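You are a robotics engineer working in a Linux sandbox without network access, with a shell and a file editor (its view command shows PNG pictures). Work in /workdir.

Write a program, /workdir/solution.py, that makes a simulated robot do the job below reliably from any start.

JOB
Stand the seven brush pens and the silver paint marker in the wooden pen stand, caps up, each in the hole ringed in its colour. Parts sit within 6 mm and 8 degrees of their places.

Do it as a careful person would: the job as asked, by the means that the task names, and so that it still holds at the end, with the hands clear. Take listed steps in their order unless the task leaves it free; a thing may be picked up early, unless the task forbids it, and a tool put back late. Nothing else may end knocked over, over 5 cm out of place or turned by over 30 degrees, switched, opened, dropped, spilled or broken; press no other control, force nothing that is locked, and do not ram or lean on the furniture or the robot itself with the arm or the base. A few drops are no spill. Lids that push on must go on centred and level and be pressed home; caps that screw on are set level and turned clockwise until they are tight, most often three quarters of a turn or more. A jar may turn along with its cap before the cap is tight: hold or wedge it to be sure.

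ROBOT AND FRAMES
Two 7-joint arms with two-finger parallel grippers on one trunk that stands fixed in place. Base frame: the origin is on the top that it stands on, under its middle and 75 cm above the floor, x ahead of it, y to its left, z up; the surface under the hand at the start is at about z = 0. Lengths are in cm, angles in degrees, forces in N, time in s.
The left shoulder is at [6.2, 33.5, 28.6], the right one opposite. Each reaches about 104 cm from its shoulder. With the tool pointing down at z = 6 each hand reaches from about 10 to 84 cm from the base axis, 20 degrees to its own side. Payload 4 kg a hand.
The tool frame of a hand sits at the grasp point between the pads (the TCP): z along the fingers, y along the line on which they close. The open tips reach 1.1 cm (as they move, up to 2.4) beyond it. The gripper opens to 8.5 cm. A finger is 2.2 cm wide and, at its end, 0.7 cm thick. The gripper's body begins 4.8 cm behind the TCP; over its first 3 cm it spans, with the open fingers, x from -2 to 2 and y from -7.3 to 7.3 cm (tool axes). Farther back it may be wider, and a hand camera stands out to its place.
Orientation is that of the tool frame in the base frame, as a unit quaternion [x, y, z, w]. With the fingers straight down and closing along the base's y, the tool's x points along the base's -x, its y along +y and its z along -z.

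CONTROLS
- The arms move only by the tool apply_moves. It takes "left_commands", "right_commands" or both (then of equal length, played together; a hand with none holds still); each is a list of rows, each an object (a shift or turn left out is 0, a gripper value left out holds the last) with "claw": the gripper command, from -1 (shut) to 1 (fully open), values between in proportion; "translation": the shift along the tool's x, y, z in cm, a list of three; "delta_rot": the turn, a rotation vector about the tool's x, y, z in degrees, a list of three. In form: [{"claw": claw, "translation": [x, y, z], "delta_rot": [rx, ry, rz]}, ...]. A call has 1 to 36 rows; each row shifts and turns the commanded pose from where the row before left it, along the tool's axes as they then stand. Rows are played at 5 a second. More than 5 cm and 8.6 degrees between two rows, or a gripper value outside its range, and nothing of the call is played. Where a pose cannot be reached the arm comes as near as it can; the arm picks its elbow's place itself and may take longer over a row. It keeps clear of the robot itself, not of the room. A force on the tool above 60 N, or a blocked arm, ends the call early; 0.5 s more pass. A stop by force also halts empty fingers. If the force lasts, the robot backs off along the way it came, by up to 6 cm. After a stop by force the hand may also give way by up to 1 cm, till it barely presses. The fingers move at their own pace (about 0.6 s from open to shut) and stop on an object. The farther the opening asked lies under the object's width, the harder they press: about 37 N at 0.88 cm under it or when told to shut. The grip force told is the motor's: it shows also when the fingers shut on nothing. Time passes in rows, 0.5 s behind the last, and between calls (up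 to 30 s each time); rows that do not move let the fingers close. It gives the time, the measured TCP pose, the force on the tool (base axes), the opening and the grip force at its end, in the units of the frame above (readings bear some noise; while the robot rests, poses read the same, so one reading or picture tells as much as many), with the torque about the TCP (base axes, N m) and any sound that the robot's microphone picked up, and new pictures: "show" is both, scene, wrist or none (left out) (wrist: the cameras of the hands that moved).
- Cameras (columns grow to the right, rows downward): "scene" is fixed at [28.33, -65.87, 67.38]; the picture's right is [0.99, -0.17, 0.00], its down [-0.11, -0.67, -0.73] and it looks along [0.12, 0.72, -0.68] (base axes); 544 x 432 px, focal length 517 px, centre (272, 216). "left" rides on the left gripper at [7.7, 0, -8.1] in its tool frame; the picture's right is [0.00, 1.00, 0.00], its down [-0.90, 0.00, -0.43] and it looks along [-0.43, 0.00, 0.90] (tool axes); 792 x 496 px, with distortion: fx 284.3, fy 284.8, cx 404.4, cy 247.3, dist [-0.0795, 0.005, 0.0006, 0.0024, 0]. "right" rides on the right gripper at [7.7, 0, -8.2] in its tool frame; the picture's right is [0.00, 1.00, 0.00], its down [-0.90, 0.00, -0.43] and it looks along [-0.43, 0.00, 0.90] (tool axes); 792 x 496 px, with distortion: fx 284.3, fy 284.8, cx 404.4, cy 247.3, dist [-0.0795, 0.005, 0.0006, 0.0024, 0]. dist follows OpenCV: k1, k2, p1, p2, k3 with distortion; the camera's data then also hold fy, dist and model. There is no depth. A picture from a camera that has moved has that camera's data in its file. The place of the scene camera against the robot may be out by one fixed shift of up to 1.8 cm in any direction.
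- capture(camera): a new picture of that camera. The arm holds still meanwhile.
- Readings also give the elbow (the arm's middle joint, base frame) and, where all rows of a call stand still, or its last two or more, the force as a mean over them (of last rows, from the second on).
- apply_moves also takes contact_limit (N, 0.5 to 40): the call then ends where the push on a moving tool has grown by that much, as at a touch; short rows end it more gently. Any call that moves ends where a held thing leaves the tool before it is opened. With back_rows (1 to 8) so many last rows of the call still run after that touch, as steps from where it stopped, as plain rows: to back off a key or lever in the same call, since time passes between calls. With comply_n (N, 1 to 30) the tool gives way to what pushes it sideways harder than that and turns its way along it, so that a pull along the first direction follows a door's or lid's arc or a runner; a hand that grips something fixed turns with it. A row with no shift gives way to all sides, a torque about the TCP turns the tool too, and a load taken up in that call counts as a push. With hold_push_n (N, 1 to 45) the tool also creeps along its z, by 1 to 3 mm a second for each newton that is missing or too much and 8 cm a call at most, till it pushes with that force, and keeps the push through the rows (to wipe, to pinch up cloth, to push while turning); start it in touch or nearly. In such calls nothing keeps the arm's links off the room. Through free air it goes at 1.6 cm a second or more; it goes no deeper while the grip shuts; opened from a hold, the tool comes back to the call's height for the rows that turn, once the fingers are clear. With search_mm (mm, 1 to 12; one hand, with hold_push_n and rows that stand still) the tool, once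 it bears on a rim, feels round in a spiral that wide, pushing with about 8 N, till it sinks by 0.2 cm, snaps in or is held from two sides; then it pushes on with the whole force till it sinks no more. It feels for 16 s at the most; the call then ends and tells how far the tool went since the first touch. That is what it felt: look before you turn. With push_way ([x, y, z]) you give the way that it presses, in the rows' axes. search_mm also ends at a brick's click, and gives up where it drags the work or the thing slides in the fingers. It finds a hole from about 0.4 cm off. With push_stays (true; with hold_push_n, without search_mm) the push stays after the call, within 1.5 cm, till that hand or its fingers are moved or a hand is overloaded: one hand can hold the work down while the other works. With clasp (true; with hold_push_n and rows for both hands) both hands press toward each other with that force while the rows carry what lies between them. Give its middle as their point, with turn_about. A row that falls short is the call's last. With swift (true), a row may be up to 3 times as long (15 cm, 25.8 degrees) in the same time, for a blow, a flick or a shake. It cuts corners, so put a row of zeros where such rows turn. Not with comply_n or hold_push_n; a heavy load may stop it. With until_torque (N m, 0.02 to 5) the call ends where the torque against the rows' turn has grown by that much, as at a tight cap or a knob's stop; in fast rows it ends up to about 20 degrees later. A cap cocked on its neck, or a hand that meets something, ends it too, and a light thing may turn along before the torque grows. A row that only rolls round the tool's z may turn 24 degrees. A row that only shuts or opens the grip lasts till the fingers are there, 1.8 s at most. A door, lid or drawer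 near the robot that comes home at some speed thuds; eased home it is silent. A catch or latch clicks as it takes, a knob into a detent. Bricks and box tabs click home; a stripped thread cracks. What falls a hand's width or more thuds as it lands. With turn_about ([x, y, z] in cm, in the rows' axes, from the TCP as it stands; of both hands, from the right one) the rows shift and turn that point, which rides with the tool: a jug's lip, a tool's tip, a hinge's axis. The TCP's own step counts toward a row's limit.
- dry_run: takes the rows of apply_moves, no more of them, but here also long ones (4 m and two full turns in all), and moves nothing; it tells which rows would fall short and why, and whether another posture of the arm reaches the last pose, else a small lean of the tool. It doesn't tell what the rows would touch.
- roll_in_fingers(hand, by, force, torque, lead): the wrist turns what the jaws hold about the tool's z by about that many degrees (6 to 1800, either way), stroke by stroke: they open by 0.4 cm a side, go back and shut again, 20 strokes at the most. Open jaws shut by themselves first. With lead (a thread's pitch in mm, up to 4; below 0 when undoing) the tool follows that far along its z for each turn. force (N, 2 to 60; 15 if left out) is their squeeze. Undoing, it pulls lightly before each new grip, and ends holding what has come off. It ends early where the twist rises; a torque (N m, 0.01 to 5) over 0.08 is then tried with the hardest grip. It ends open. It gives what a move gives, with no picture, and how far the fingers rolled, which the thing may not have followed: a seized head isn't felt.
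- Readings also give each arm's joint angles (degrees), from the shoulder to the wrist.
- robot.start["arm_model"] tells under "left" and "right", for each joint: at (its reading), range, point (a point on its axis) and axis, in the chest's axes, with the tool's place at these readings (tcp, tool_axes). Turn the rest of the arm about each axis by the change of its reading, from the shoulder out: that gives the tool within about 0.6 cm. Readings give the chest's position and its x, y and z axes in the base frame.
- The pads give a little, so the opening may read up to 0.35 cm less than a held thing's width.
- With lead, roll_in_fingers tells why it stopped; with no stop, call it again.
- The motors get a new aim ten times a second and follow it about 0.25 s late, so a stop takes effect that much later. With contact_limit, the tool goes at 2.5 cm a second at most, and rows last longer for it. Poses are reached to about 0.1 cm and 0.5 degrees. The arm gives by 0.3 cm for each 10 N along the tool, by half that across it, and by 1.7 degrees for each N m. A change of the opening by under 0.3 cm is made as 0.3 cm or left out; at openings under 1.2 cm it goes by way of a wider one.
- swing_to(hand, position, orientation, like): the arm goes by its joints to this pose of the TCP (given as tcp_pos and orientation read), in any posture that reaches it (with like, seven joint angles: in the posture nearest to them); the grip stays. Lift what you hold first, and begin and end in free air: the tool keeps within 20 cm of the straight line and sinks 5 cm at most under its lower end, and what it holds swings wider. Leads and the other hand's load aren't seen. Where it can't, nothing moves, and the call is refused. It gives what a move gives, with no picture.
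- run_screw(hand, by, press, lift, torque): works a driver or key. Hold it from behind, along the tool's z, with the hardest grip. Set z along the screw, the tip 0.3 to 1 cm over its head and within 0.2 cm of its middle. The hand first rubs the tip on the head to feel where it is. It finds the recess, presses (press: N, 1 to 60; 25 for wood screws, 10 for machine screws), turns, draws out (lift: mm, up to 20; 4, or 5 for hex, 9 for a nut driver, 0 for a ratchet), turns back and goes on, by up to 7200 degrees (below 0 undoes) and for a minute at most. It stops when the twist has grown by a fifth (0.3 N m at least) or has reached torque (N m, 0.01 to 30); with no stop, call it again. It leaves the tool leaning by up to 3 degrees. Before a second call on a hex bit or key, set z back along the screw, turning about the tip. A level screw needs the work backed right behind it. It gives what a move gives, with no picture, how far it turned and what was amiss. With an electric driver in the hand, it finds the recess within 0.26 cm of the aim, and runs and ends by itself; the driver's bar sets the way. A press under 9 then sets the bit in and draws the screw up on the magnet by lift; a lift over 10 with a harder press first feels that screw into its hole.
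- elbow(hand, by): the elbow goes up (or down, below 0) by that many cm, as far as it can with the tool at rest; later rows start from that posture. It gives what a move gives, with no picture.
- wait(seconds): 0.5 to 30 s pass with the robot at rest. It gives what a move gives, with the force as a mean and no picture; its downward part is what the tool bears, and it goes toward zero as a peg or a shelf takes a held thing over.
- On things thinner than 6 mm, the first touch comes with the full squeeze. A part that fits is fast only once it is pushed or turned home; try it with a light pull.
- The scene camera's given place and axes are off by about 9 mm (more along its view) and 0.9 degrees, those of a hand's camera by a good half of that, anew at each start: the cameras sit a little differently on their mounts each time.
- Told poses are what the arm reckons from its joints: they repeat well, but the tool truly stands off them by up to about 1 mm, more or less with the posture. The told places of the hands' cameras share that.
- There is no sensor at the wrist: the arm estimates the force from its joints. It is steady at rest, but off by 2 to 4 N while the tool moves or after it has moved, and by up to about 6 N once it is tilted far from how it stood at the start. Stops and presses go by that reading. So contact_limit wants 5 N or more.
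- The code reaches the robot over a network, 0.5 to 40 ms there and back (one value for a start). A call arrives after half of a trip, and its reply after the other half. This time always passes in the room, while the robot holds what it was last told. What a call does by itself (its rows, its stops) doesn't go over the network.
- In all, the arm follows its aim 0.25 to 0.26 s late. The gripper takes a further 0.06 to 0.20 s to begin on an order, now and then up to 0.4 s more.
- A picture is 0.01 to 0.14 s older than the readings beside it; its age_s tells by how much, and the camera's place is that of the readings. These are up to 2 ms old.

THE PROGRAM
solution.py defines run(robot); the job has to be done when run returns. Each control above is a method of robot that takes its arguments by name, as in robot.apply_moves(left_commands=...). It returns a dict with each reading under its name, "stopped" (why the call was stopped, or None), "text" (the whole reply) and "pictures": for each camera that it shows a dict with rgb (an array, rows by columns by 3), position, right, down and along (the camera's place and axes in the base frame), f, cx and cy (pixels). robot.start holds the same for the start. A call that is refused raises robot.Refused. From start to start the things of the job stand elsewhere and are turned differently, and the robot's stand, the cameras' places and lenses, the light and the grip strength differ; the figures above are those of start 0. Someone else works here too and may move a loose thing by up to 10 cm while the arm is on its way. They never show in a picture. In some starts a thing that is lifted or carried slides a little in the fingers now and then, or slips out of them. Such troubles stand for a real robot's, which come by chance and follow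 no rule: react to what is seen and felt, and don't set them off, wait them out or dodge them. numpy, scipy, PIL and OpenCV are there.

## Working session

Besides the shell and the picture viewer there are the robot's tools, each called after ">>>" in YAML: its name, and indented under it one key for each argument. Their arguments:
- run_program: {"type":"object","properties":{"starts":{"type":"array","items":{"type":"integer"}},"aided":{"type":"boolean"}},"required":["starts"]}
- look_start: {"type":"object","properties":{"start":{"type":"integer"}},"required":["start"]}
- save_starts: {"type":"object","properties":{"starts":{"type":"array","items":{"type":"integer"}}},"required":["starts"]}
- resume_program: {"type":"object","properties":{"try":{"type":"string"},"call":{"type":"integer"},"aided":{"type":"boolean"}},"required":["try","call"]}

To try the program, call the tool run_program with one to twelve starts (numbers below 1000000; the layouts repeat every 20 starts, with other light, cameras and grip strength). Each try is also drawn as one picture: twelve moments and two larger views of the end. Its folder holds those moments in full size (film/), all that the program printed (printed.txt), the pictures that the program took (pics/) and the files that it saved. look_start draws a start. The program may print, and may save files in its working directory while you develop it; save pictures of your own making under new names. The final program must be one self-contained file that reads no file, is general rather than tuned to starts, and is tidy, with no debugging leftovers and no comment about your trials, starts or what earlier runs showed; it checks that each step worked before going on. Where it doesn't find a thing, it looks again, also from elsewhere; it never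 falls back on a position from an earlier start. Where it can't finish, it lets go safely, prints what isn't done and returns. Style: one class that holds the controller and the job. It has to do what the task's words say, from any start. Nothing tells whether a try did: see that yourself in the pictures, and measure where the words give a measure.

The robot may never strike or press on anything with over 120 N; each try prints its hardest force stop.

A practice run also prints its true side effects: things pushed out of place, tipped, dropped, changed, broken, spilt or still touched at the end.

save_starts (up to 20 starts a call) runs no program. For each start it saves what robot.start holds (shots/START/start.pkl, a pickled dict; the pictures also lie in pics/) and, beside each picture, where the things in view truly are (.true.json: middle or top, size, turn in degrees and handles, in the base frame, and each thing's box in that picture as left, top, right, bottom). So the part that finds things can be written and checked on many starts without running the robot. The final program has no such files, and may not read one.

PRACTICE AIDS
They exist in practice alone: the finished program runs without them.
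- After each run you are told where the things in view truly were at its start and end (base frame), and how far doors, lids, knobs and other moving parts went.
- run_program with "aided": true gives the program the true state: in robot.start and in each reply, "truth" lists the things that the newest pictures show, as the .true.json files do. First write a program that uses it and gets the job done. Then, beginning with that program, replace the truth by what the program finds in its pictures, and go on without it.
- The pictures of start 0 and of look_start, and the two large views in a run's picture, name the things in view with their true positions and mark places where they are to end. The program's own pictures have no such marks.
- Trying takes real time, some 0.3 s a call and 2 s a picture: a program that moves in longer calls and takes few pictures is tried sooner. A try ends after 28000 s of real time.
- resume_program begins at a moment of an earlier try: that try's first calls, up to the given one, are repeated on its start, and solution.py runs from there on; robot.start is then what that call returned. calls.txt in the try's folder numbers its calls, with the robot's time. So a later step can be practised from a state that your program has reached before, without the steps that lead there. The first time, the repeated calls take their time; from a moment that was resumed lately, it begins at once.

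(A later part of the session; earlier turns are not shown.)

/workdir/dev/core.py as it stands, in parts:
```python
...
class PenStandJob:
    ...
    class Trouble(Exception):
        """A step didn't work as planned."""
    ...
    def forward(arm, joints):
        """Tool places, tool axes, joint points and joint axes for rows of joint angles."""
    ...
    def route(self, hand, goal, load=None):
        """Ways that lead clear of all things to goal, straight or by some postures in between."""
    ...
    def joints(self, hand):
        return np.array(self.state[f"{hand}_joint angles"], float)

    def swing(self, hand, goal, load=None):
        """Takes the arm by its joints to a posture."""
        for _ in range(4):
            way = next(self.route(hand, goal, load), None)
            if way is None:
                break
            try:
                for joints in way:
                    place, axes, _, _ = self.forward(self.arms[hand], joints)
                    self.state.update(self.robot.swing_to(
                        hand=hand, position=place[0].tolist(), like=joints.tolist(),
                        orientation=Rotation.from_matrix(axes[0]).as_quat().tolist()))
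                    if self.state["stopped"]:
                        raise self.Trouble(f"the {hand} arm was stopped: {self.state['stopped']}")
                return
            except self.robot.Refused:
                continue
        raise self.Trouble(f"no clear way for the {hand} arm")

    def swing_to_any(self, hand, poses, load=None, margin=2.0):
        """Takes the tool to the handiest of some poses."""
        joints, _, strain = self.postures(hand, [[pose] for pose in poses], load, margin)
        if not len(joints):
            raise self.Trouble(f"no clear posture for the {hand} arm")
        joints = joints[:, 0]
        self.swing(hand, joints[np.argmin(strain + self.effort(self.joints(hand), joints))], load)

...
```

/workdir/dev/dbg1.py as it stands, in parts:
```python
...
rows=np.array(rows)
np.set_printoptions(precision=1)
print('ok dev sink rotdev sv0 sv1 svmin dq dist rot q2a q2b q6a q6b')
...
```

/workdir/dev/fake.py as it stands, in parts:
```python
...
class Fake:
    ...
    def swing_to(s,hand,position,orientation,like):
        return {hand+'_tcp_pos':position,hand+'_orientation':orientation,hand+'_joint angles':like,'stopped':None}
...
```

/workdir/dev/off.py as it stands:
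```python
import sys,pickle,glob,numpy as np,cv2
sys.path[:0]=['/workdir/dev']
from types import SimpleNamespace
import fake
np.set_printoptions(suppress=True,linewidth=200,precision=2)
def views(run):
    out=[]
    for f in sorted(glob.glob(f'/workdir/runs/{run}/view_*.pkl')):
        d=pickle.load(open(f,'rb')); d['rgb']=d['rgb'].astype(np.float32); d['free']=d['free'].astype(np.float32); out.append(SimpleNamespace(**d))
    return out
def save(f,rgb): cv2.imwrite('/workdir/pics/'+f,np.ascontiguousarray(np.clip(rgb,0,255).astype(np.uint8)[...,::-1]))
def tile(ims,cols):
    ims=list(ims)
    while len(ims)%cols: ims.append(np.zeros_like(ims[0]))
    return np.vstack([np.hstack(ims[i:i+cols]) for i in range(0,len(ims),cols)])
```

```bash
cd /workdir/dev; sed -i 's/np.set_printoptions(precision=1)/np.set_printoptions(precision=1,threshold=100000)/' dbg1.py; python3 dbg1.py
```

```text
ok dev sink rotdev sv0 sv1 svmin dq dist rot q2a q2b q6a q6b
[[  0.    1.3   0.    2.7   0.4   2.7   0.1  32.4  23.1  55.4  -0.9  14.5   0.8  -6.5  53.3]
 [  0.    3.1   0.    3.3   1.9   7.3   0.3  34.1  27.7  38.9  -6.9  27.2   4.4 -25.3  51.5]
 [  0.    1.8   0.    3.    8.4   0.9   0.4  36.2  20.3  41.1  17.3   9.6 -26.    3.3  69.2]
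 [  0.    1.4   0.    3.7   1.9   1.1   0.1  37.6  19.9  68.2  -6.9   9.    4.4  -3.8  55. ]
 [  0.    1.7   0.    2.    5.7   4.9   0.4  39.6  17.1  45.4  26.8  12.1 -21.7  17.9  53.4]
 [  0.    2.4   0.1   1.8   2.5  11.    1.9  41.6  19.9  42.2   7.    8.3  -6.3  35.3  51.7]
 [  0.    3.2   0.    4.3   2.5  10.5   2.5  42.3  19.3  79.7   7.   -1.9  -6.3 -36.2  72.6]
 [  0.    3.6   0.    3.8   0.4   3.9   0.4  43.6  30.7  25.3  -0.9  16.9   0.8  14.3  58.3]
 [  0.    8.9   0.    9.9   7.6   4.2   1.2  47.9  51.4  69.6  -1.   19.6 -25.5  17.6  80. ]
 [  0.    3.5   0.    6.3   0.7  13.5   0.7  48.6  23.9  54.1   1.7  19.8   2.2  50.8  75.2]
 [  0.    7.    0.    9.2   7.6   2.1   0.6  48.9  52.3  95.2  -1.   16.5 -25.5   7.8  76.3]
 [  0.   10.7   0.    6.1  13.6  18.9  13.6  49.9  52.9  98.8   7.6  28.1  49.2  99.1  76.2]
 [  0.   10.9   0.    9.5   7.6   7.6   1.6  53.1  59.6  89.9  -1.   16.5 -25.5  27.6  79.1]
 [  0.    2.6   0.    5.8   7.6   0.8   0.5  53.9  25.8  35.4  -1.   16.9 -25.5   2.2  77.8]
 [  0.    5.1   0.    6.3   8.4   8.8   1.5  54.5  35.7  63.9  17.3   3.2 -26.   28.5  69.2]
 [  0.    5.    4.1   6.7   0.4  15.4   0.2  54.9  17.5  55.6  -0.9  17.9   0.8 -54.1  75.7]
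 [  0.    6.8   0.7  10.6   1.9  11.2   1.9  56.   18.   52.2  -6.9  12.8   4.4  49.2  81.4]
 [  0.    6.8   0.    7.9   7.6   2.2   1.8  57.1  43.1  53.5  -1.   30.1 -25.5  -2.8  86. ]
 [  0.    4.1   0.    4.2   9.6   7.1   2.   57.2   4.6  30.6  13.3  12.4 -37.   20.2  73.6]
 [  0.    7.7   0.    2.9   7.6   9.    0.5  58.2  49.   77.4  -1.    5.4 -25.5  32.7  63.8]
 [  0.    5.8   0.    2.    7.6   9.9   0.4  58.5  35.9  72.4  -1.    4.9 -25.5  33.   65.1]
 [  0.    4.1   0.    5.2   0.4   8.2   0.4  59.4  11.8  85.1  -0.9   1.3   0.8  32.1  87.3]
 [  0.    6.9   0.    5.3   1.9   9.7   0.4  59.6  38.7  77.6  -6.9  18.7   4.4 -27.4  75.1]
 [  0.    3.6   0.    7.5   5.7   9.9   0.1  61.6  24.5  66.2  26.8   6.8 -21.7  39.9  86.2]
 [  0.   10.1   0.   10.1   7.6  13.5   2.4  61.8  54.5  96.1  -1.   22.  -25.5  36.3  80. ]
 [  0.    4.5   0.    5.8   8.1   0.4   0.   63.5  32.8  49.5  18.7  -2.9  12.9  -1.4  76.3]
 [  0.    5.5   0.   12.   13.8   2.1   1.   67.8  34.9  84.7  -6.6 -17.6  55.8  -6.2 103.3]
 [  0.    4.2   0.    8.6   0.4   4.2   0.4  70.8  24.7 103.6  -0.9  -7.3   0.8  17.6 101.8]
 [  0.    6.8   4.8  11.2   1.9  14.1   1.9  71.   24.7  57.4  -6.9   1.1   4.4  75.4  90.8]
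 [  0.    3.7   0.    3.    3.4  17.2   0.2  71.3  12.1  68.4  27.5  24.4 -11.   60.3  94.9]
 [  0.    3.1   0.    4.7   0.4   7.2   0.4  71.5  18.9  92.3  -0.9  14.9   0.8  26.3  94.1]
 [  0.    9.4   2.1   9.6   7.6  14.    0.7  73.1  26.6  82.2  -1.   12.2 -25.5  47.6  88.4]
 [  0.    5.    2.2   1.6   9.6  10.4   0.1  73.4   9.  108.2  13.3  25.2 -37.   36.4 104.2]
 [  0.    7.4   0.   11.    9.6   8.9   3.9  73.7  16.8  45.1  13.3  13.6 -37.   15.1 101.3]
 [  0.    7.1   3.9   8.    0.4  15.1   0.2  74.3  32.3  82.9  -0.9  22.7   0.8 -52.1  98.7]
 [  0.    7.1   0.   16.6   2.   18.6   1.5  74.9  31.1  50.    6.2  16.2  -4.9  70.  119. ]
 [  0.   10.3   0.   10.7   7.6   5.    0.   76.2  62.2 103.5  -1.   15.4 -25.5  16.9  99.2]
 [  0.    9.2   0.   15.6   8.8  13.3   0.3  76.2  35.2  56.5 -12.5  25.5  22.6 -53.6 107.6]
 [  0.    8.3   0.   12.8   7.6  15.5   0.3  76.5  44.7  89.6  -1.   -0.1 -25.5  51.   96.2]
 [  0.   12.1   1.2  10.2   7.6  10.6   0.   78.1  42.9  97.1  -1.    2.2 -25.5  52.6  93.2]
 [  0.    8.9   0.1   9.6   7.7  12.2   3.5  80.2  52.2 107.   21.4 -10.7 -10.6  47.4 106.8]
 [  0.    5.    1.1   2.6  13.8   8.6   0.6  85.9  18.4  64.6  -6.6  -1.   55.8 -30.1  92.8]
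 [  0.    8.1   0.    8.9   7.6   4.1   0.4  86.3  42.   81.3  -1.    9.6 -25.5  13.5 103.6]
 [  0.    1.3   0.    3.1   0.4   1.1   0.1  87.6  23.5  59.8  -0.9  -4.7   0.8  -1.5  91.6]
 [  0.    7.3   3.1  19.1  19.7   0.4   0.4  92.3  36.1  91.8  -0.6  -1.3  73.8   0.4 119.4]
 [  0.    9.8   2.8   5.5  12.5  14.9   4.1  92.4  37.3 107.3  17.9  23.7 -44.4  48.  103.8]
 [  0.   12.6   1.9  17.1  13.6   5.8   5.   92.6  37.1 110.4  -7.8  14.6  66.2   0.2 117.7]
 [  0.    7.5   4.7   5.9  13.8  12.4   1.   95.1  23.4  81.3  -6.6  10.4  55.8 -39.3 115.5]
 [  0.    4.9   0.    7.5   8.4   6.7   5.7  96.5  14.7  33.8  17.3  14.8 -26.   -9.4 110.3]
 [  0.   10.8   6.9   8.9  13.6  12.9   3.8  96.7  29.6  91.    7.6  25.4  49.2 -47.5 103.2]
 [  0.    2.    0.    6.9   0.4   0.8   0.4  97.5  24.7  99.8  -0.9  -1.6   0.8   2.7 103.5]
 [  0.    7.5   0.    9.1  13.6   3.8   3.8 101.9  10.3  83.6   9.3  10.  -37.2  -6.3 112.3]
 [  0.   19.7   3.6   7.9  14.6   9.3   0.2 104.4  63.5 141.2   2.1 -11.1  69.9 -34.5 115. ]
 [  0.   16.5   5.9  21.3  13.6  13.4   0.6 114.   46.4 112.3  -7.8  27.3  66.2 -47.8 133. ]
 [  1.    0.7   0.    0.1   5.7   6.2   5.7  11.8  15.8  18.6  26.8  15.  -21.7 -22.   13.8]
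 [  1.    1.1   0.    1.    1.9   0.7   0.2  22.2  19.   21.3  20.5   0.8  -5.8   2.3  36.4]
 [  1.    3.4   0.    3.6  13.8  10.7  10.7  23.6  33.6  58.7  -6.6  17.   55.8  38.6  48.2]
 [  1.    4.2   0.    2.3   7.6   2.2   2.2  26.1  41.3  53.   -1.    6.2 -25.5  -5.7  49.2]
 [  1.    1.6   0.    1.8   1.9   8.3   1.9  27.1  15.6  23.4  -6.9   8.5   4.4  23.1  42.2]
 [  1.    0.5   0.    0.6   3.4   6.4   3.4  27.5  12.4  47.1  27.5  28.9 -11.  -18.8  31.7]
 [  1.    0.9   0.    2.    4.9   9.9   4.9  28.1  15.8  30.3  12.2   6.8  18.1  39.9  39. ]
 [  1.    2.6   0.    1.5   9.6   5.    5.   28.5  26.   20.3  13.3  19.2 -37.  -17.   46. ]
 [  1.    1.    0.    2.9  14.9  14.   14.   30.6  14.9  48.8  24.1   2.1  65.2  69.6  50.3]
 [  1.    1.6   0.    2.3   8.2   8.8   7.6  32.3  24.3  18.6   8.6 -12.4  22.8  22.7  42.9]
 [  1.    2.    0.    1.7   7.7  12.6   7.7  34.3  14.5  16.9  21.4  18.1 -10.6 -44.9  47.4]
 [  1.    1.7   0.    1.    8.4  13.5   8.4  35.5  18.1  82.7  17.3   9.3 -26.  -36.8  51.2]
 [  1.    7.9   0.    2.6  14.6  13.5  13.5  36.4  46.9  81.4   2.1  -7.8  69.9  67.2  54.5]
 [  1.    5.4   0.    2.5  18.6  13.4  13.4  36.4  41.3  63.8   7.6   7.6  85.8  49.4  50.4]
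 [  1.    1.7   0.    1.6   2.3   3.7   2.3  36.9  24.8  25.   15.9  25.7   8.2  11.9  47.5]
 [  1.    3.9   0.    5.    8.1   2.    1.9  37.2  37.   58.1  18.7  -6.9  12.9   4.8  56.2]
 [  1.    3.5   0.    1.3   3.2   8.1   3.2  37.5  36.   41.3   9.1  19.   -0.8  13.7  48.3]
 [  1.    2.5   1.1   1.5  13.6   0.4   0.2  38.3  27.1  42.7   9.3  -1.  -37.2   1.1  53.2]
 [  1.    1.    0.3   1.5   6.2   4.9   0.4  39.6   6.1  39.1  14.9  12.1 -21.7  17.9  52.3]
 [  1.    2.5   0.    2.8   0.7  11.1   0.1  39.9  18.8  41.2   1.7  18.    2.2 -37.7  53. ]
 [  1.    3.8   0.    4.8  12.5   3.6   3.6  40.1  23.3  48.8  17.9  27.7 -44.4 -12.   60.6]
 [  1.    1.1   0.    3.6   5.7   8.3   5.7  41.9  13.6  70.4  -2.9  17.3 -21.3 -25.3  69.7]
 [  1.    1.8   0.    0.6   2.   12.7   2.   42.8  13.3  29.5   6.2  18.1  -4.9 -47.7  58.8]
 [  1.    0.2   0.    1.2  11.1   9.6   9.6  43.6   5.6  62.5  18.1  13.3 -37.8 -37.1  47.8]
 [  1.    3.6   0.    6.5  13.6  19.1  13.6  44.2  29.5  68.1  -7.8   3.3  66.2  86.9  73. ]
 [  1.    2.5   0.    3.4  10.1   1.9   0.4  45.9  24.9  40.9   6.9  20.5  40.1  -5.8  57.3]
 [  1.    2.6   0.    3.3   3.6  12.3   3.6  47.3  14.6  38.8  25.7  21.5  11.6  29.1  61.3]
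 [  1.    0.7   0.    0.8   5.4   2.1   2.1  47.4  14.4  14.9  18.7  15.9   8.6   7.8  65.3]
 [  1.    5.4   0.   10.5  12.1  19.   12.1  50.3  38.8  45.6  21.4  -1.   28.9  73.9  81. ]
 [  1.    1.2   0.    3.6  16.9  14.7  14.7  53.1   6.9  96.8  19.1  23.9  53.2  64.2  64.1]
 [  1.    1.7   0.    3.5  19.   17.   17.   55.1  23.2  56.4  14.4  19.3 108.2  53.1  65.5]
 [  1.    4.1   0.    4.8  10.6   2.4   2.4  57.9  26.1  95.9  17.    9.2  38.6  -1.6  95.8]
 [  1.   10.6   0.   11.7  13.6  18.8  13.6  59.3  46.2  94.5   7.6  14.5  49.2 108.5  80. ]
 [  1.    6.3   0.    6.9   8.6   2.4   2.2  60.1  35.6 138.7   8.    7.1  21.2  -6.1  94.9]
 [  1.   10.3   9.4  15.8   8.8  18.3   8.8  62.5  32.6  80.  -12.5   7.6  22.6  85.1  97.6]
 [  1.    4.3   0.    2.9   6.5   7.4   6.2  62.5  45.   63.9  28.8  -0.9 -18.5 -25.2  79.9]
 [  1.   11.    0.   11.    5.    8.6   4.3  62.8  45.4 132.8  19.1   8.1 -16.8  21.5  91.2]
 [  1.    7.9   0.   11.2  19.7  13.7  13.7  64.   46.9  84.8  -0.6  -6.5  73.8  56.1  93. ]
 [  1.    2.7   0.    4.6   2.5   5.7   0.4  89.2  12.2  61.4   7.   18.9  -6.3   9.2  97.2]
 [  1.   14.3   4.3  11.   19.3   7.3   5.6  97.1  67.  125.2   3.1  21.3  86.7 -10.4 125.2]
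 [  1.    1.    0.    4.4  12.5   5.7   5.7 114.9   8.7  97.7  18.2  -3.  -47.4 -21.1 123. ]]
```

```bash
cd /workdir; python3 - <<'E'
s=open('dev/core.py').read()
a=s.index('    def swing(self'); b=s.index('    def swing_to_any')
new='''    def swing(self, hand, goal, load=None):
        """Takes the arm by its joints to a posture; a leg that is refused is made in halves."""
        for _ in range(3):
            ahead = list(next(self.route(hand, goal, load), []))
            while ahead:
                place, axes, _, _ = self.forward(self.arms[hand], ahead[0])
                try:
                    self.state.update(self.robot.swing_to(
                        hand=hand, position=place[0].tolist(), like=ahead[0].tolist(),
                        orientation=Rotation.from_matrix(axes[0]).as_quat().tolist()))
                except self.robot.Refused:
                    if np.abs(ahead[0] - self.joints(hand)).max() < 8 or len(ahead) > 8:
                        break
                    ahead.insert(0, (ahead[0] + self.joints(hand)) / 2)
                    continue
                if self.state["stopped"]:
                    raise self.Trouble(f"the {hand} arm was stopped: {self.state['stopped']}")
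                ahead.pop(0)
                if not ahead:
                    return
        raise self.Trouble(f"no clear way for the {hand} arm")

'''
open('dev/core.py','w').write(s[:a]+new+s[b:])
E
cat dev/core.py dev/t2.py > solution.py
```

```text
(no output)
```

>>> run_program:
  starts: [0]
  aided: true

```text
start 0: the program ran to its end; ended at 320 s after 241 calls; force stops 0; side effects: none; picture: runs/010_start0/film.png
truly, at the start (base frame, cm): sky blue brush pen middle [30.8, 17.5, 0.6], turned -127.0 degrees; paint marker middle [29.6, 8.2, 0.6], turned -112.0 degrees; red brush pen middle [25.8, 5.6, 0.6], turned -99.0 degrees; orange brush pen middle [37.6, -4.6, 0.6], turned 161.0 degrees; lime brush pen middle [34.9, -2.3, 0.6], turned 175.0 degrees; yellow brush pen middle [26.9, -17.2, 0.6], turned -73.0 degrees; navy brush pen middle [28.8, -20.1, 0.6], turned -66.0 degrees; pink brush pen middle [33.4, -28.7, 0.6], turned -62.0 degrees; dish of yellow paint middle [54.0, -30.5, 1.5], turned -90.0 degrees; pink pen cap middle [37.9, -26.3, 0.7], turned -62.0 degrees; dish of blue paint middle [55.0, -18.0, 1.5], turned -90.0 degrees; lid middle [57.0, -57.0, 21.0], turned -90.0 degrees; rinsing glass middle [52.0, -44.0, 4.6], turned -90.0 degrees; sky blue pen cap middle [35.0, 14.5, 0.6], turned -127.0 degrees; paint marker cap middle [34.9, 6.1, 0.6], turned -112.0 degrees; navy pen cap middle [33.5, -17.9, 0.7], turned -66.0 degrees
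truly, at the end (base frame, cm): sky blue brush pen middle [45.0, 10.0, 7.1], turned -54.0 degrees; paint marker middle [45.0, 6.0, 6.9], turned -59.0 degrees; red brush pen middle [44.7, 1.8, 7.1], turned -87.0 degrees; orange brush pen middle [45.0, -2.0, 7.1], turned -106.0 degrees; lime brush pen middle [45.3, -6.0, 7.1], turned 175.0 degrees; yellow brush pen middle [44.9, -9.8, 7.1], turned -120.0 degrees; navy brush pen middle [45.0, -14.0, 7.1], turned -118.0 degrees; pink brush pen middle [45.0, -18.1, 7.1], turned -144.0 degrees; pink pen cap middle [44.9, -18.1, 12.3], turned -144.0 degrees; navy pen cap middle [45.0, -14.0, 12.3], turned -118.0 degrees; pencil sketch middle [20.5, 35.0, 0.0], its own corners [[13.3, 42.9, 0.0], [14.5, 26.2, 0.0], [27.7, 27.1, 0.0], [26.5, 43.8, 0.0]], 100% lying open; sky blue pen cap middle [44.9, 10.1, 12.3], turned -54.0 degrees; yellow pen cap middle [44.8, -9.5, 12.3], turned -120.0 degrees; blank sheet middle [20.0, -42.5, 0.0], its own corners [[14.2, -33.6, 0.0], [12.7, -50.3, 0.0], [25.8, -51.4, 0.0], [27.3, -34.7, 0.0]], 100% lying open; dial middle [44.0, 35.0, 4.8], turned to 0.0 degrees (shut 0.0, open 355.0); paint marker cap middle [44.9, 6.0, 12.6], turned -59.0 degrees
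truly, parts that move: dial turns from 0 (shut) to 355 (open) degrees: 0 at the start, 0 to 0 on the way, 0 at the end
.  66.  75.  22.] None t 282.5
  TRUTH silver [45.1, 6.0, 6.9] -59.0 1 [0.6, 13.2] in tool [2.92 0.07 7.88]
red left 9 8
  cost 206.0 27.0 9.0 heading 15
  swing left [ 13.  48. -45. 102.  17.  61. 126.] dq 0.2 [27.55  5.26  8.71] dt 7.2
  TRUTH red [25.8, 5.6, 0.6] -99.0 90 [0.0, 1.2] in tool [-1.8   0.04  8.11]
  move [27.58  5.32  4.32] err [-0.07  0.02  0.05] F [1.7, 1.9, -1.9] w 1.81 q [ 14.  53. -42. 104.  20.  55. 125.] None t 291.8
  move [27.58  5.32  3.02] err [ 0.1  -0.01 -0.04] F [-0.6, 3.2, 1.4] w 1.81 q [ 15.  54. -41. 104.  21.  54. 125.] None t 293.4
  move [27.58  5.32  2.32] err [ 0.04 -0.02  0.33] F [0.2, 3.3, 1.4] w 1.81 q [ 15.  54. -41. 104.  21.  54. 125.] stopped in row 9 (left hand): the force on the tool changed by as much as was asked; the commanded pose now lies on the row's line, as far along as the tool got t 295.9
  move [27.62  5.3   2.8 ] err [-0.01  0.06 -0.03] F [-0.2, 2.7, 0.6] w 1.81 q [ 14.  54. -42. 104.  21.  53. 125.] None t 296.6
  grip 1.04 37.1
  TRUTH red [25.8, 5.7, 0.6] -99.0 90 [0.0, 1.2] in tool [0.75 0.06 2.74]
  move [27.58  5.32  8.72] err [-0.02 -0.04  0.04] F [0.4, 1.5, -2.4] w 1.04 q [ 12.  48. -46. 102.  18.  61. 125.] None t 298.8
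  TRUTH red [25.8, 5.6, 6.6] -99.0 89 [5.9, 7.2] in tool [0.72 0.04 2.71]
  swing left [ 65.  49. -15. 115.  86.  77.  17.] dq 0.1 [42.94  1.42 13.96] dt 8.8
  TRUTH red [45.1, 2.0, 12.2] -74.0 0 [5.7, 18.7] in tool [0.64 0.   2.77]
  move [42.93  1.38 13.  ] err [ 0.02 -0.04  0.01] F [-1.0, 0.8, 3.9] w 1.04 q [ 65.  50. -15. 115.  86.  77.  16.] None t 308.3
  move [42.93  1.38 11.3 ] err [ 0.02 -0.    0.  ] F [-1.9, -0.2, 3.5] w 1.04 q [ 66.  53. -14. 115.  87.  76.  14.] None t 311.3
  TRUTH red [45.1, 1.9, 9.5] -74.0 0 [3.0, 16.0] in tool [ 0.69 -0.05  2.77]
  move [42.93  1.38  8.  ] err [-0.02 -0.02  2.95] F [-0.8, 0.8, 2.8] w 1.04 q [ 66.  54. -14. 115.  87.  77.  13.] stopped in row 5 (left hand): the force on the tool changed by as much as was asked; the commanded pose now lies on the row's line, as far along as the tool got t 312.9
  TRUTH red [45.0, 1.9, 9.2] -74.0 1 [2.7, 15.7] in tool [ 0.7  -0.03  2.69]
  TRUTH red [44.7, 1.7, 7.1] -87.0 5 [0.6, 13.6] in tool [ 2.76 -0.15  3.26]
  move [39.53  0.45 14.96] err [0.02 0.04 0.04] F [0.4, 0.6, 2.2] w 2.24 q [ 69.  48. -17. 115.  81.  80.  18.] None t 315.1
  TRUTH red [44.7, 1.8, 7.1] -87.0 5 [0.6, 13.6] in tool [ 4.98 -0.08  8.11]
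  swing left [ 49. -25.  15. 103.   6. 101. 101.] dq 0.2 [19.97 28.92 42.02] dt 5.0
```

```bash
cd /workdir; tail -n +15 runs/010_start0/printed.txt | cut -c1-190
```

```text
orange right 8 21
  cost 300.0 132.0 9.0 heading -15
  swing right [ 39.  27.  15. 132.  95. -24. -55.] dq 2.5 [37.04 -6.34  8.76] dt 6.7
  TRUTH orange [37.6, -4.6, 0.6] 161.0 90 [0.0, 1.2] in tool [-1.79 -0.03  8.17]
  move [37.01 -6.3   4.32] err [ 0.03 -0.01 -0.07] F [-0.3, 0.1, -0.3] w 1.76 q [ 39.  35.  15. 134.  74. -26. -34.] None t 48.8
  move [37.01 -6.3   3.02] err [-0.07  0.02  0.12] F [-0.1, 0.7, 1.4] w 1.76 q [ 40.  37.  16. 134.  70. -28. -30.] None t 50.4
  move [37.01 -6.3   2.32] err [-0.01  0.01  0.34] F [-0.6, 0.5, -0.5] w 1.76 q [ 40.  38.  16. 134.  68. -29. -28.] stopped in row 11 (right hand): the force on the tool changed by as much 
  move [37.   -6.29  2.81] err [ 0.03  0.02 -0.04] F [-0.6, 0.3, -0.2] w 1.76 q [ 40.  38.  16. 134.  68. -29. -28.] None t 53.8
  grip 1.04 36.7
  TRUTH orange [37.6, -4.6, 0.6] 161.0 90 [0.0, 1.2] in tool [0.68 0.   2.72]
  move [37.01 -6.3   8.72] err [-0.01 -0.02  0.09] F [-0.5, 0.2, -0.3] w 1.04 q [ 38.  27.  14. 132.  95. -23. -56.] None t 56.0
  TRUTH orange [37.6, -4.6, 6.6] 161.0 90 [6.0, 7.2] in tool [0.71 0.   2.77]
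  swing right [ 65.  49. -15. 116.  86.  77.  17.] dq 0.4 [42.9  -1.54 14.02] dt 8.9
  TRUTH orange [45.0, -2.1, 12.2] -104.0 1 [5.7, 18.7] in tool [0.72 0.02 2.74]
  move [42.93 -1.51 13.  ] err [-0.06 -0.02 -0.09] F [-0.2, -0.2, 2.5] w 1.04 q [ 66.  50. -14. 116.  87.  76.  15.] None t 65.7
  move [42.93 -1.51 11.3 ] err [0.1  0.03 0.03] F [0.6, 0.7, 0.6] w 1.04 q [ 66.  52. -14. 115.  87.  76.  14.] None t 68.5
  TRUTH orange [45.1, -2.1, 9.5] -104.0 0 [3.0, 16.0] in tool [ 0.74 -0.06  2.73]
  move [42.93 -1.51  8.  ] err [0.09 0.02 2.99] F [0.4, 0.3, 0.2] w 1.04 q [ 66.  53. -14. 115.  87.  76.  13.] stopped in row 5 (right hand): the force on the tool changed by as much as was
  TRUTH orange [45.1, -2.0, 9.2] -104.0 0 [2.7, 15.7] in tool [0.73 0.05 2.69]
  TRUTH orange [44.9, -1.9, 7.1] -106.0 1 [0.6, 13.6] in tool [2.72 0.08 3.38]
  move [39.64 -0.57 14.99] err [ 0.03 -0.07  0.02] F [1.5, -0.1, 0.1] w 2.24 q [ 69.  48. -16. 115.  81.  79.  18.] None t 72.2
  TRUTH orange [45.1, -2.0, 7.1] -106.0 1 [0.6, 13.6] in tool [4.81 0.09 8.41]
lime right 8 11
  cost 301.0 130.0 0.0 heading -30
  swing right [ 43.  27.  15. 132.  97. -25. -54.] dq 2.6 [34.28 -4.05  8.74] dt 7.1
  TRUTH lime [34.6, -2.2, 0.6] 169.0 90 [-0.2, 1.4] in tool [-1.75 -0.04  8.17]
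  move [34.26 -3.97  4.32] err [ 0.04  0.09 -0.03] F [-0.4, 1.1, 0.5] w 1.83 q [ 40.  35.  11. 133.  77. -25. -33.] None t 81.2
  move [34.26 -3.97  3.02] err [-0.1  -0.05  0.08] F [0.0, 0.6, 0.3] w 1.83 q [ 41.  37.  12. 134.  72. -27. -27.] None t 82.8
  move [34.26 -3.97  2.32] err [ 0.06 -0.02  0.4 ] F [-0.9, 1.1, 0.4] w 1.83 q [ 41.  38.  13. 134.  70. -27. -26.] stopped in row 8 (right hand): the force on the tool changed by as much as
  move [34.32 -3.99  2.87] err [-0.1  -0.02 -0.04] F [-0.8, 0.6, 0.1] w 1.83 q [ 41.  38.  13. 134.  71. -27. -26.] None t 85.7
  grip 1.04 37.3
  TRUTH lime [34.6, -2.2, 0.6] 169.0 90 [-0.2, 1.4] in tool [0.73 0.   2.8 ]
  move [34.26 -3.97  8.72] err [-0.03 -0.03 -0.02] F [-0.6, 0.5, -1.7] w 1.04 q [ 38.  27.   8. 132.  98. -22. -55.] None t 87.9
  TRUTH lime [34.6, -2.2, 6.5] 169.0 90 [5.7, 7.3] in tool [0.74 0.01 2.77]
  swing right [ 73.  49.   0. 108.  68.  72.  23.] dq 0.2 [43.14 -4.98 13.96] dt 10.0
  TRUTH lime [45.0, -6.1, 12.1] 180.0 1 [5.6, 18.6] in tool [ 0.77 -0.04  2.75]
  move [43.14 -4.99 13.  ] err [-0.02  0.02 -0.06] F [2.3, 0.0, 0.8] w 1.04 q [ 73.  51.   0. 108.  69.  71.  22.] None t 98.7
  move [43.14 -4.99 11.3 ] err [0.03 0.03 0.14] F [0.9, 1.1, 0.4] w 1.04 q [ 73.  52.   0. 108.  69.  70.  21.] None t 101.5
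  TRUTH lime [45.1, -6.1, 9.6] 180.0 1 [3.1, 16.1] in tool [ 0.7  -0.02  2.81]
  move [43.14 -4.99  8.  ] err [0.02 0.02 2.99] F [0.7, 1.2, 0.9] w 1.04 q [ 73.  53.   0. 108.  69.  70.  20.] stopped in row 6 (right hand): the force on the tool changed by as much as was
  TRUTH lime [45.1, -6.1, 9.2] -180.0 1 [2.6, 15.7] in tool [ 0.66 -0.01  2.79]
  TRUTH lime [45.0, -5.9, 7.1] 175.0 0 [0.6, 13.6] in tool [2.65 0.17 3.49]
  move [40.13 -3.28 14.99] err [-0.04  0.03 -0.01] F [2.6, 0.1, -0.4] w 2.24 q [ 76.  48.  -2. 106.  65.  75.  25.] None t 105.4
  TRUTH lime [45.3, -6.0, 7.1] 175.0 3 [0.6, 13.6] in tool [4.59 0.22 8.7 ]
pink right 10 8
  cost 267.0 33.0 0.0 heading -45
  swing right [  45.   42.   45.  112.  -20.   62. -141.] dq 0.9 [ 35.06 -27.8    8.68] dt 10.2
  TRUTH pink [33.4, -28.7, 0.6] -62.0 90 [0.0, 1.2] in tool [-1.7  -0.01  8.12]
  move [ 34.99 -27.85   4.32] err [-0.11 -0.07  0.03] F [1.0, -1.0, -0.7] w 1.83 q [  43.   47.   41.  113.  -24.   56. -140.] None t 117.5
  move [ 34.99 -27.85   3.02] err [-0.01  0.06 -0.  ] F [0.3, -0.9, -0.3] w 1.83 q [  42.   49.   40.  113.  -25.   55. -139.] None t 119.1
  move [ 34.99 -27.85   2.32] err [ 0.11 -0.04  0.34] F [1.0, -0.6, 1.0] w 1.83 q [  42.   49.   40.  113.  -25.   54. -139.] stopped in row 9 (right hand): the force on the tool changed by 
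  move [ 35.1  -27.89   2.81] err [-0.02 -0.03 -0.06] F [0.8, -1.0, -0.5] w 1.83 q [  42.   49.   40.  113.  -25.   54. -139.] None t 122.1
  grip 1.04 36.4
  TRUTH pink [33.4, -28.8, 0.6] -62.0 90 [0.0, 1.2] in tool [0.8  0.   2.76]
  move [ 34.99 -27.85   8.72] err [0.   0.04 0.08] F [0.3, -1.3, -0.6] w 1.04 q [  45.   42.   44.  111.  -20.   62. -142.] None t 124.3
  TRUTH pink [33.3, -28.7, 6.6] -62.0 90 [6.0, 7.2] in tool [ 0.8 -0.   2.8]
  swing right [ 64.  47.   0. 115.  65.  72.  17.] dq 1.1 [ 43.42 -16.57  13.99] dt 10.4
  TRUTH pink [45.0, -18.1, 12.1] -133.0 1 [5.6, 18.6] in tool [0.78 0.02 2.79]
  move [ 43.47 -16.55  13.  ] err [ 0.    0.01 -0.06] F [1.8, 0.0, 0.7] w 1.04 q [ 65.  49.   1. 115.  64.  70.  17.] None t 135.5
  move [ 43.47 -16.55  11.3 ] err [-0.01  0.06  0.09] F [1.9, -1.3, 0.5] w 1.04 q [ 65.  51.   1. 115.  65.  70.  14.] None t 138.4
  TRUTH pink [45.0, -18.0, 9.5] -134.0 1 [2.9, 16.0] in tool [0.81 0.02 2.75]
  move [ 43.47 -16.55   8.  ] err [0.03 0.03 3.08] F [1.7, -2.1, 0.7] w 1.04 q [ 65.  52.   1. 115.  65.  69.  14.] stopped in row 5 (right hand): the force on the tool changed by as much as
  TRUTH pink [45.0, -18.0, 9.2] -134.0 0 [2.6, 15.7] in tool [0.82 0.01 2.7 ]
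  TRUTH pink [45.0, -18.0, 7.1] -144.0 1 [0.6, 13.6] in tool [ 2.72 -0.    3.6 ]
  move [ 41.03 -14.03  15.08] err [-0.07  0.01  0.04] F [1.6, -0.5, 0.1] w 2.24 q [ 68.  46.  -1. 113.  60.  75.  19.] None t 142.1
  TRUTH pink [44.9, -18.0, 7.1] -144.0 1 [0.6, 13.6] in tool [ 4.91 -0.04  8.46]
navy right 9 8
  cost 268.0 60.0 8.0 heading -30
  swing right [ -2.  44. -45. 111.  26.  64. 147.] dq 1.0 [ 30.47 -19.37   8.73] dt 8.3
  TRUTH navy [28.8, -20.1, 0.6] -66.0 90 [0.0, 1.2] in tool [-1.78  0.03  8.14]
  move [ 30.44 -19.37   4.32] err [-0.08  0.05 -0.02] F [0.1, -1.0, 0.6] w 1.83 q [ -1.  50. -43. 112.  30.  58. 143.] None t 152.3
  move [ 30.44 -19.37   3.02] err [ 0.04 -0.   -0.02] F [1.2, -0.7, 2.6] w 1.83 q [ -0.  51. -42. 113.  32.  57. 143.] None t 153.9
  move [ 30.44 -19.37   2.32] err [ 0.05 -0.    0.37] F [0.9, -0.3, 0.9] w 1.83 q [ -0.  52. -42. 113.  32.  56. 143.] stopped in row 9 (right hand): the force on the tool changed by as much
  move [ 30.49 -19.37   2.84] err [-0.03 -0.05 -0.02] F [1.0, -0.3, 0.5] w 1.83 q [ -0.  52. -42. 113.  32.  56. 143.] None t 157.1
  grip 1.04 36.7
  TRUTH navy [28.8, -20.2, 0.6] -66.0 90 [0.0, 1.2] in tool [ 0.71 -0.02  2.8 ]
  move [ 30.44 -19.37   8.72] err [0.05 0.04 0.03] F [0.3, -1.2, -1.1] w 1.04 q [ -3.  45. -47. 111.  27.  64. 145.] None t 159.3
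  TRUTH navy [28.8, -20.1, 6.5] -66.0 90 [5.9, 7.1] in tool [ 0.73 -0.01  2.82]
  swing right [ 69.  46.   0. 123.  76.  67.  12.] dq 0.6 [ 43.15 -13.02  13.99] dt 9.6
  TRUTH navy [45.1, -14.1, 12.1] -118.0 0 [5.6, 18.6] in tool [0.76 0.02 2.82]
  move [ 43.13 -12.99  13.  ] err [ 0.01  0.04 -0.02] F [2.4, -0.3, 1.7] w 1.04 q [ 70.  48.   1. 122.  76.  67.  11.] None t 169.7
  move [ 43.13 -12.99  11.3 ] err [-0.02 -0.04 -0.05] F [2.6, 0.2, 1.6] w 1.04 q [ 70.  50.   1. 122.  77.  66.   8.] None t 172.7
  TRUTH navy [45.0, -14.1, 9.4] -118.0 0 [2.9, 15.9] in tool [0.76 0.02 2.75]
  move [ 43.13 -12.99   8.  ] err [-0.01  0.03  0.93] F [0.6, 0.2, 1.6] w 1.04 q [ 70.  54.   1. 122.  79.  65.   5.] stopped in row 15 (right hand): the force on the tool changed by as much
  TRUTH navy [45.0, -14.1, 7.1] -118.0 0 [0.6, 13.6] in tool [ 0.73 -0.05  2.77]
  TRUTH navy [44.9, -14.1, 7.1] -118.0 1 [0.6, 13.6] in tool [ 0.76 -0.1   2.68]
  move [ 40.09 -11.21  12.92] err [-0.05 -0.04  0.  ] F [2.0, -0.6, -0.9] w 2.24 q [ 73.  48.  -2. 122.  72.  69.  11.] None t 178.8
  TRUTH navy [45.0, -14.0, 7.1] -118.0 0 [0.6, 13.6] in tool [2.85 0.07 7.61]
yellow right 9 8
  cost 222.0 27.0 0.0 heading -30
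  swing right [ -0.  44. -45. 112.  22.  61. 140.] dq 1.4 [ 28.64 -16.63   8.72] dt 8.3
  TRUTH yellow [26.9, -17.2, 0.6] -73.0 90 [0.0, 1.2] in tool [-1.77 -0.04  8.13]
  move [ 28.62 -16.67   4.32] err [-0.02  0.04 -0.01] F [1.5, -0.5, -0.7] w 1.83 q [  1.  50. -43. 114.  27.  55. 136.] None t 189.1
  move [ 28.62 -16.67   3.02] err [-0.01 -0.02  0.01] F [0.7, -0.6, 1.0] w 1.83 q [  2.  51. -42. 114.  28.  54. 136.] None t 190.6
  move [ 28.62 -16.67   2.32] err [-0.03 -0.05  0.33] F [0.7, -1.6, 1.7] w 1.83 q [  2.  52. -42. 114.  29.  53. 136.] stopped in row 9 (right hand): the force on the tool changed by as much
  move [ 28.59 -16.72   2.8 ] err [-0.01  0.01 -0.01] F [0.7, -1.2, 0.7] w 1.83 q [  2.  51. -42. 114.  28.  52. 136.] None t 193.7
  grip 1.04 37.2
  TRUTH yellow [26.9, -17.2, 0.6] -73.0 90 [0.0, 1.2] in tool [ 0.67 -0.    2.73]
  move [ 28.62 -16.67   8.72] err [ 0.06 -0.01  0.03] F [0.6, -0.7, -1.0] w 1.04 q [ -2.  45. -47. 112.  23.  61. 138.] None t 196.1
  TRUTH yellow [26.9, -17.2, 6.5] -72.0 90 [6.0, 7.1] in tool [0.72 0.02 2.83]
  swing right [ 71.  47.   0. 116.  72.  69.  18.] dq 0.6 [43.15 -9.02 14.02] dt 8.2
  TRUTH yellow [45.1, -10.1, 12.2] -120.0 0 [5.7, 18.7] in tool [0.7  0.04 2.79]
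  move [43.13 -8.99 13.  ] err [ 0.01 -0.02 -0.01] F [1.9, -0.4, 1.1] w 1.04 q [ 71.  49.  -1. 116.  72.  69.  16.] None t 205.1
  move [43.13 -8.99 11.3 ] err [ 0.04 -0.02 -0.04] F [1.2, -0.5, 2.0] w 1.04 q [ 71.  51.  -0. 115.  73.  68.  14.] None t 208.1
  TRUTH yellow [45.1, -10.1, 9.4] -120.0 0 [2.9, 16.0] in tool [0.74 0.02 2.8 ]
  move [43.13 -8.99  8.  ] err [-0.    0.02  0.92] F [2.3, -0.3, 2.2] w 1.04 q [ 71.  55.  -0. 114.  74.  68.  11.] stopped in row 16 (right hand): the force on the tool changed by as much a
  TRUTH yellow [45.0, -10.1, 7.1] -120.0 1 [0.6, 13.6] in tool [ 0.73 -0.04  2.75]
  TRUTH yellow [44.9, -9.8, 7.1] -120.0 3 [0.6, 13.6] in tool [0.82 0.17 2.53]
  move [40.1  -7.22 12.91] err [-0.03  0.03  0.03] F [1.6, -0.3, 0.3] w 2.24 q [ 74.  49.  -3. 114.  68.  72.  16.] None t 214.0
  TRUTH yellow [44.9, -9.8, 7.1] -120.0 3 [0.6, 13.6] in tool [2.98 0.16 7.44]
  swing right [ 49. -25.  15. 103.   6. 101. 101.] dq 0.4 [ 19.98 -28.97  42.  ] dt 5.1
sky blue left 9 16
  cost 262.0 89.0 0.0 heading 45
  swing left [  5.  47. -45. 105.  29.  69. 152.] dq 1.0 [32.15 16.4   8.7 ] dt 3.8
  TRUTH sky blue [30.8, 17.5, 0.6] -127.0 90 [0.0, 1.2] in tool [-1.84  0.06  8.08]
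  move [32.24 16.42  4.32] err [ 0.    0.02 -0.02] F [0.8, 2.0, 0.9] w 1.81 q [  6.  52. -43. 106.  33.  64. 150.] None t 224.8
  move [32.24 16.42  3.02] err [ 0.02 -0.03  0.02] F [-0.3, 3.0, 1.0] w 1.81 q [  7.  54. -42. 106.  34.  62. 149.] None t 226.4
  move [32.24 16.42  2.32] err [0.03 0.   0.33] F [1.2, 3.1, 1.2] w 1.81 q [  7.  54. -42. 107.  35.  62. 148.] stopped in row 9 (left hand): the force on the tool changed by as much as was 
  move [32.27 16.42  2.8 ] err [-0.01  0.01 -0.02] F [0.8, 3.0, 0.6] w 1.81 q [  7.  54. -42. 107.  35.  62. 149.] None t 229.5
  grip 1.04 36.3
  TRUTH sky blue [30.8, 17.5, 0.6] -127.0 90 [0.0, 1.2] in tool [ 0.71 -0.03  2.74]
  move [32.24 16.42  8.72] err [-0.08  0.03  0.04] F [0.7, 2.5, -0.6] w 1.04 q [  4.  47. -46. 105.  30.  69. 151.] None t 231.9
  TRUTH sky blue [30.7, 17.5, 6.6] -127.0 90 [6.0, 7.2] in tool [ 0.72 -0.04  2.72]
  swing left [ 68.  52.   0. 100.  58.  78.  26.] dq 0.2 [43.5   8.48 13.95] dt 8.5
  TRUTH sky blue [45.1, 10.0, 12.2] -45.0 1 [5.7, 18.7] in tool [ 0.65 -0.06  2.74]
  move [43.49  8.42 13.  ] err [-0.02 -0.04 -0.04] F [-0.8, 0.6, 2.4] w 1.04 q [ 68.  53.   0. 100.  59.  78.  25.] None t 241.2
  move [43.49  8.42 11.3 ] err [ 0.03 -0.06  0.1 ] F [-1.9, 0.1, 3.4] w 1.04 q [68. 55. -0. 99. 58. 77. 24.] None t 244.2
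  TRUTH sky blue [45.1, 10.0, 9.7] -44.0 0 [3.2, 16.2] in tool [0.57 0.02 2.78]
  move [43.49  8.42  8.  ] err [0.03 0.07 2.88] F [-1.1, 1.4, 1.2] w 1.04 q [ 68.  55.   0. 100.  59.  76.  24.] stopped in row 6 (left hand): the force on the tool changed by as much as was
  TRUTH sky blue [45.1, 10.0, 9.1] -44.0 0 [2.6, 15.6] in tool [ 0.68 -0.06  2.73]
  TRUTH sky blue [45.1, 10.0, 7.1] -54.0 1 [0.6, 13.6] in tool [ 2.48 -0.    3.61]
  move [41.07  5.95 14.88] err [-0.08 -0.08  0.03] F [-0.5, 0.6, 2.2] w 2.24 q [71. 51. -2. 97. 56. 82. 28.] None t 248.2
  TRUTH sky blue [45.0, 10.1, 7.1] -54.0 1 [0.6, 13.6] in tool [4.59 0.14 8.6 ]
silver left 9 14
  cost 203.0 27.0 0.0 heading 30
  swing left [ 12.  50. -45.  97.  22.  69. 138.] dq 1.2 [31.43  7.42  8.67] dt 7.5
  TRUTH silver [29.6, 8.2, 0.6] -112.0 90 [0.0, 1.1] in tool [-1.62  0.04  8.15]
  move [31.45  7.45  4.32] err [-0.02 -0.02 -0.  ] F [2.7, 2.4, -0.3] w 1.83 q [ 13.  55. -44.  98.  26.  64. 136.] None t 257.6
  move [31.45  7.45  3.02] err [0.01 0.1  0.05] F [3.6, 1.4, 0.8] w 1.83 q [ 13.  56. -43.  98.  27.  63. 135.] None t 259.1
  move [31.45  7.45  2.32] err [ 0.03 -0.    0.32] F [3.7, 0.7, 1.5] w 1.83 q [ 13.  57. -43.  98.  28.  62. 135.] stopped in row 10 (left hand): the force on the tool changed by as much as 
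  move [31.48  7.45  2.79] err [-0.02 -0.01 -0.01] F [2.5, 0.6, 0.4] w 1.83 q [ 13.  57. -43.  98.  27.  63. 136.] None t 262.7
  grip 1.12 36.9
  TRUTH silver [29.6, 8.2, 0.6] -112.0 90 [0.0, 1.1] in tool [0.89 0.05 2.85]
  move [31.45  7.45  8.72] err [-0.06  0.08  0.04] F [1.3, 3.0, -1.4] w 1.12 q [ 11.  51. -47.  97.  24.  70. 136.] None t 264.9
  TRUTH silver [29.5, 8.3, 6.5] -112.0 90 [5.9, 7.1] in tool [ 0.9  -0.    2.91]
  swing left [ 73.  49.   0. 108.  68.  72.  23.] dq 0.9 [43.17  4.91 13.96] dt 7.9
  TRUTH silver [45.1, 6.0, 12.0] -59.0 0 [5.7, 18.3] in tool [ 0.84 -0.03  2.84]
  move [43.15  4.86 13.  ] err [ 0.02 -0.02 -0.04] F [-0.7, 0.9, 2.2] w 1.12 q [ 72.  51.  -1. 108.  69.  72.  22.] None t 273.6
  move [43.15  4.86 11.3 ] err [-0.01 -0.    0.19] F [-1.8, 0.3, 6.4] w 1.12 q [ 72.  52.  -1. 108.  70.  71.  20.] None t 276.6
  TRUTH silver [45.1, 6.0, 9.5] -59.0 0 [3.2, 15.8] in tool [0.84 0.01 2.9 ]
  move [43.15  4.86  8.  ] err [-0.04 -0.05  0.91] F [0.0, 0.9, 4.8] w 1.12 q [ 72.  56.  -0. 107.  70.  70.  18.] stopped in row 15 (left hand): the force on the tool changed by as much as 
  TRUTH silver [45.0, 5.9, 6.9] -59.0 0 [0.6, 13.2] in tool [0.89 0.   2.83]
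  TRUTH silver [44.9, 6.0, 6.9] -59.0 0 [0.6, 13.2] in tool [0.9  0.13 2.8 ]
  move [40.07  3.06 12.9 ] err [-0.03 -0.05  0.01] F [0.1, 2.5, 1.5] w 2.2 q [ 75.  51.  -3. 106.  66.  75.  22.] None t 282.5
  TRUTH silver [45.1, 6.0, 6.9] -59.0 1 [0.6, 13.2] in tool [2.92 0.07 7.88]
red left 9 8
  cost 206.0 27.0 9.0 heading 15
  swing left [ 13.  48. -45. 102.  17.  61. 126.] dq 0.2 [27.55  5.26  8.71] dt 7.2
  TRUTH red [25.8, 5.6, 0.6] -99.0 90 [0.0, 1.2] in tool [-1.8   0.04  8.11]
  move [27.58  5.32  4.32] err [-0.07  0.02  0.05] F [1.7, 1.9, -1.9] w 1.81 q [ 14.  53. -42. 104.  20.  55. 125.] None t 291.8
  move [27.58  5.32  3.02] err [ 0.1  -0.01 -0.04] F [-0.6, 3.2, 1.4] w 1.81 q [ 15.  54. -41. 104.  21.  54. 125.] None t 293.4
  move [27.58  5.32  2.32] err [ 0.04 -0.02  0.33] F [0.2, 3.3, 1.4] w 1.81 q [ 15.  54. -41. 104.  21.  54. 125.] stopped in row 9 (left hand): the force on the tool changed by as much as w
  move [27.62  5.3   2.8 ] err [-0.01  0.06 -0.03] F [-0.2, 2.7, 0.6] w 1.81 q [ 14.  54. -42. 104.  21.  53. 125.] None t 296.6
  grip 1.04 37.1
  TRUTH red [25.8, 5.7, 0.6] -99.0 90 [0.0, 1.2] in tool [0.75 0.06 2.74]
  move [27.58  5.32  8.72] err [-0.02 -0.04  0.04] F [0.4, 1.5, -2.4] w 1.04 q [ 12.  48. -46. 102.  18.  61. 125.] None t 298.8
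  TRUTH red [25.8, 5.6, 6.6] -99.0 89 [5.9, 7.2] in tool [0.72 0.04 2.71]
  swing left [ 65.  49. -15. 115.  86.  77.  17.] dq 0.1 [42.94  1.42 13.96] dt 8.8
  TRUTH red [45.1, 2.0, 12.2] -74.0 0 [5.7, 18.7] in tool [0.64 0.   2.77]
  move [42.93  1.38 13.  ] err [ 0.02 -0.04  0.01] F [-1.0, 0.8, 3.9] w 1.04 q [ 65.  50. -15. 115.  86.  77.  16.] None t 308.3
  move [42.93  1.38 11.3 ] err [ 0.02 -0.    0.  ] F [-1.9, -0.2, 3.5] w 1.04 q [ 66.  53. -14. 115.  87.  76.  14.] None t 311.3
  TRUTH red [45.1, 1.9, 9.5] -74.0 0 [3.0, 16.0] in tool [ 0.69 -0.05  2.77]
  move [42.93  1.38  8.  ] err [-0.02 -0.02  2.95] F [-0.8, 0.8, 2.8] w 1.04 q [ 66.  54. -14. 115.  87.  77.  13.] stopped in row 5 (left hand): the force on the tool changed by as much as 
  TRUTH red [45.0, 1.9, 9.2] -74.0 1 [2.7, 15.7] in tool [ 0.7  -0.03  2.69]
  TRUTH red [44.7, 1.7, 7.1] -87.0 5 [0.6, 13.6] in tool [ 2.76 -0.15  3.26]
  move [39.53  0.45 14.96] err [0.02 0.04 0.04] F [0.4, 0.6, 2.2] w 2.24 q [ 69.  48. -17. 115.  81.  80.  18.] None t 315.1
  TRUTH red [44.7, 1.8, 7.1] -87.0 5 [0.6, 13.6] in tool [ 4.98 -0.08  8.11]
  swing left [ 49. -25.  15. 103.   6. 101. 101.] dq 0.2 [19.97 28.92 42.02] dt 5.0
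```

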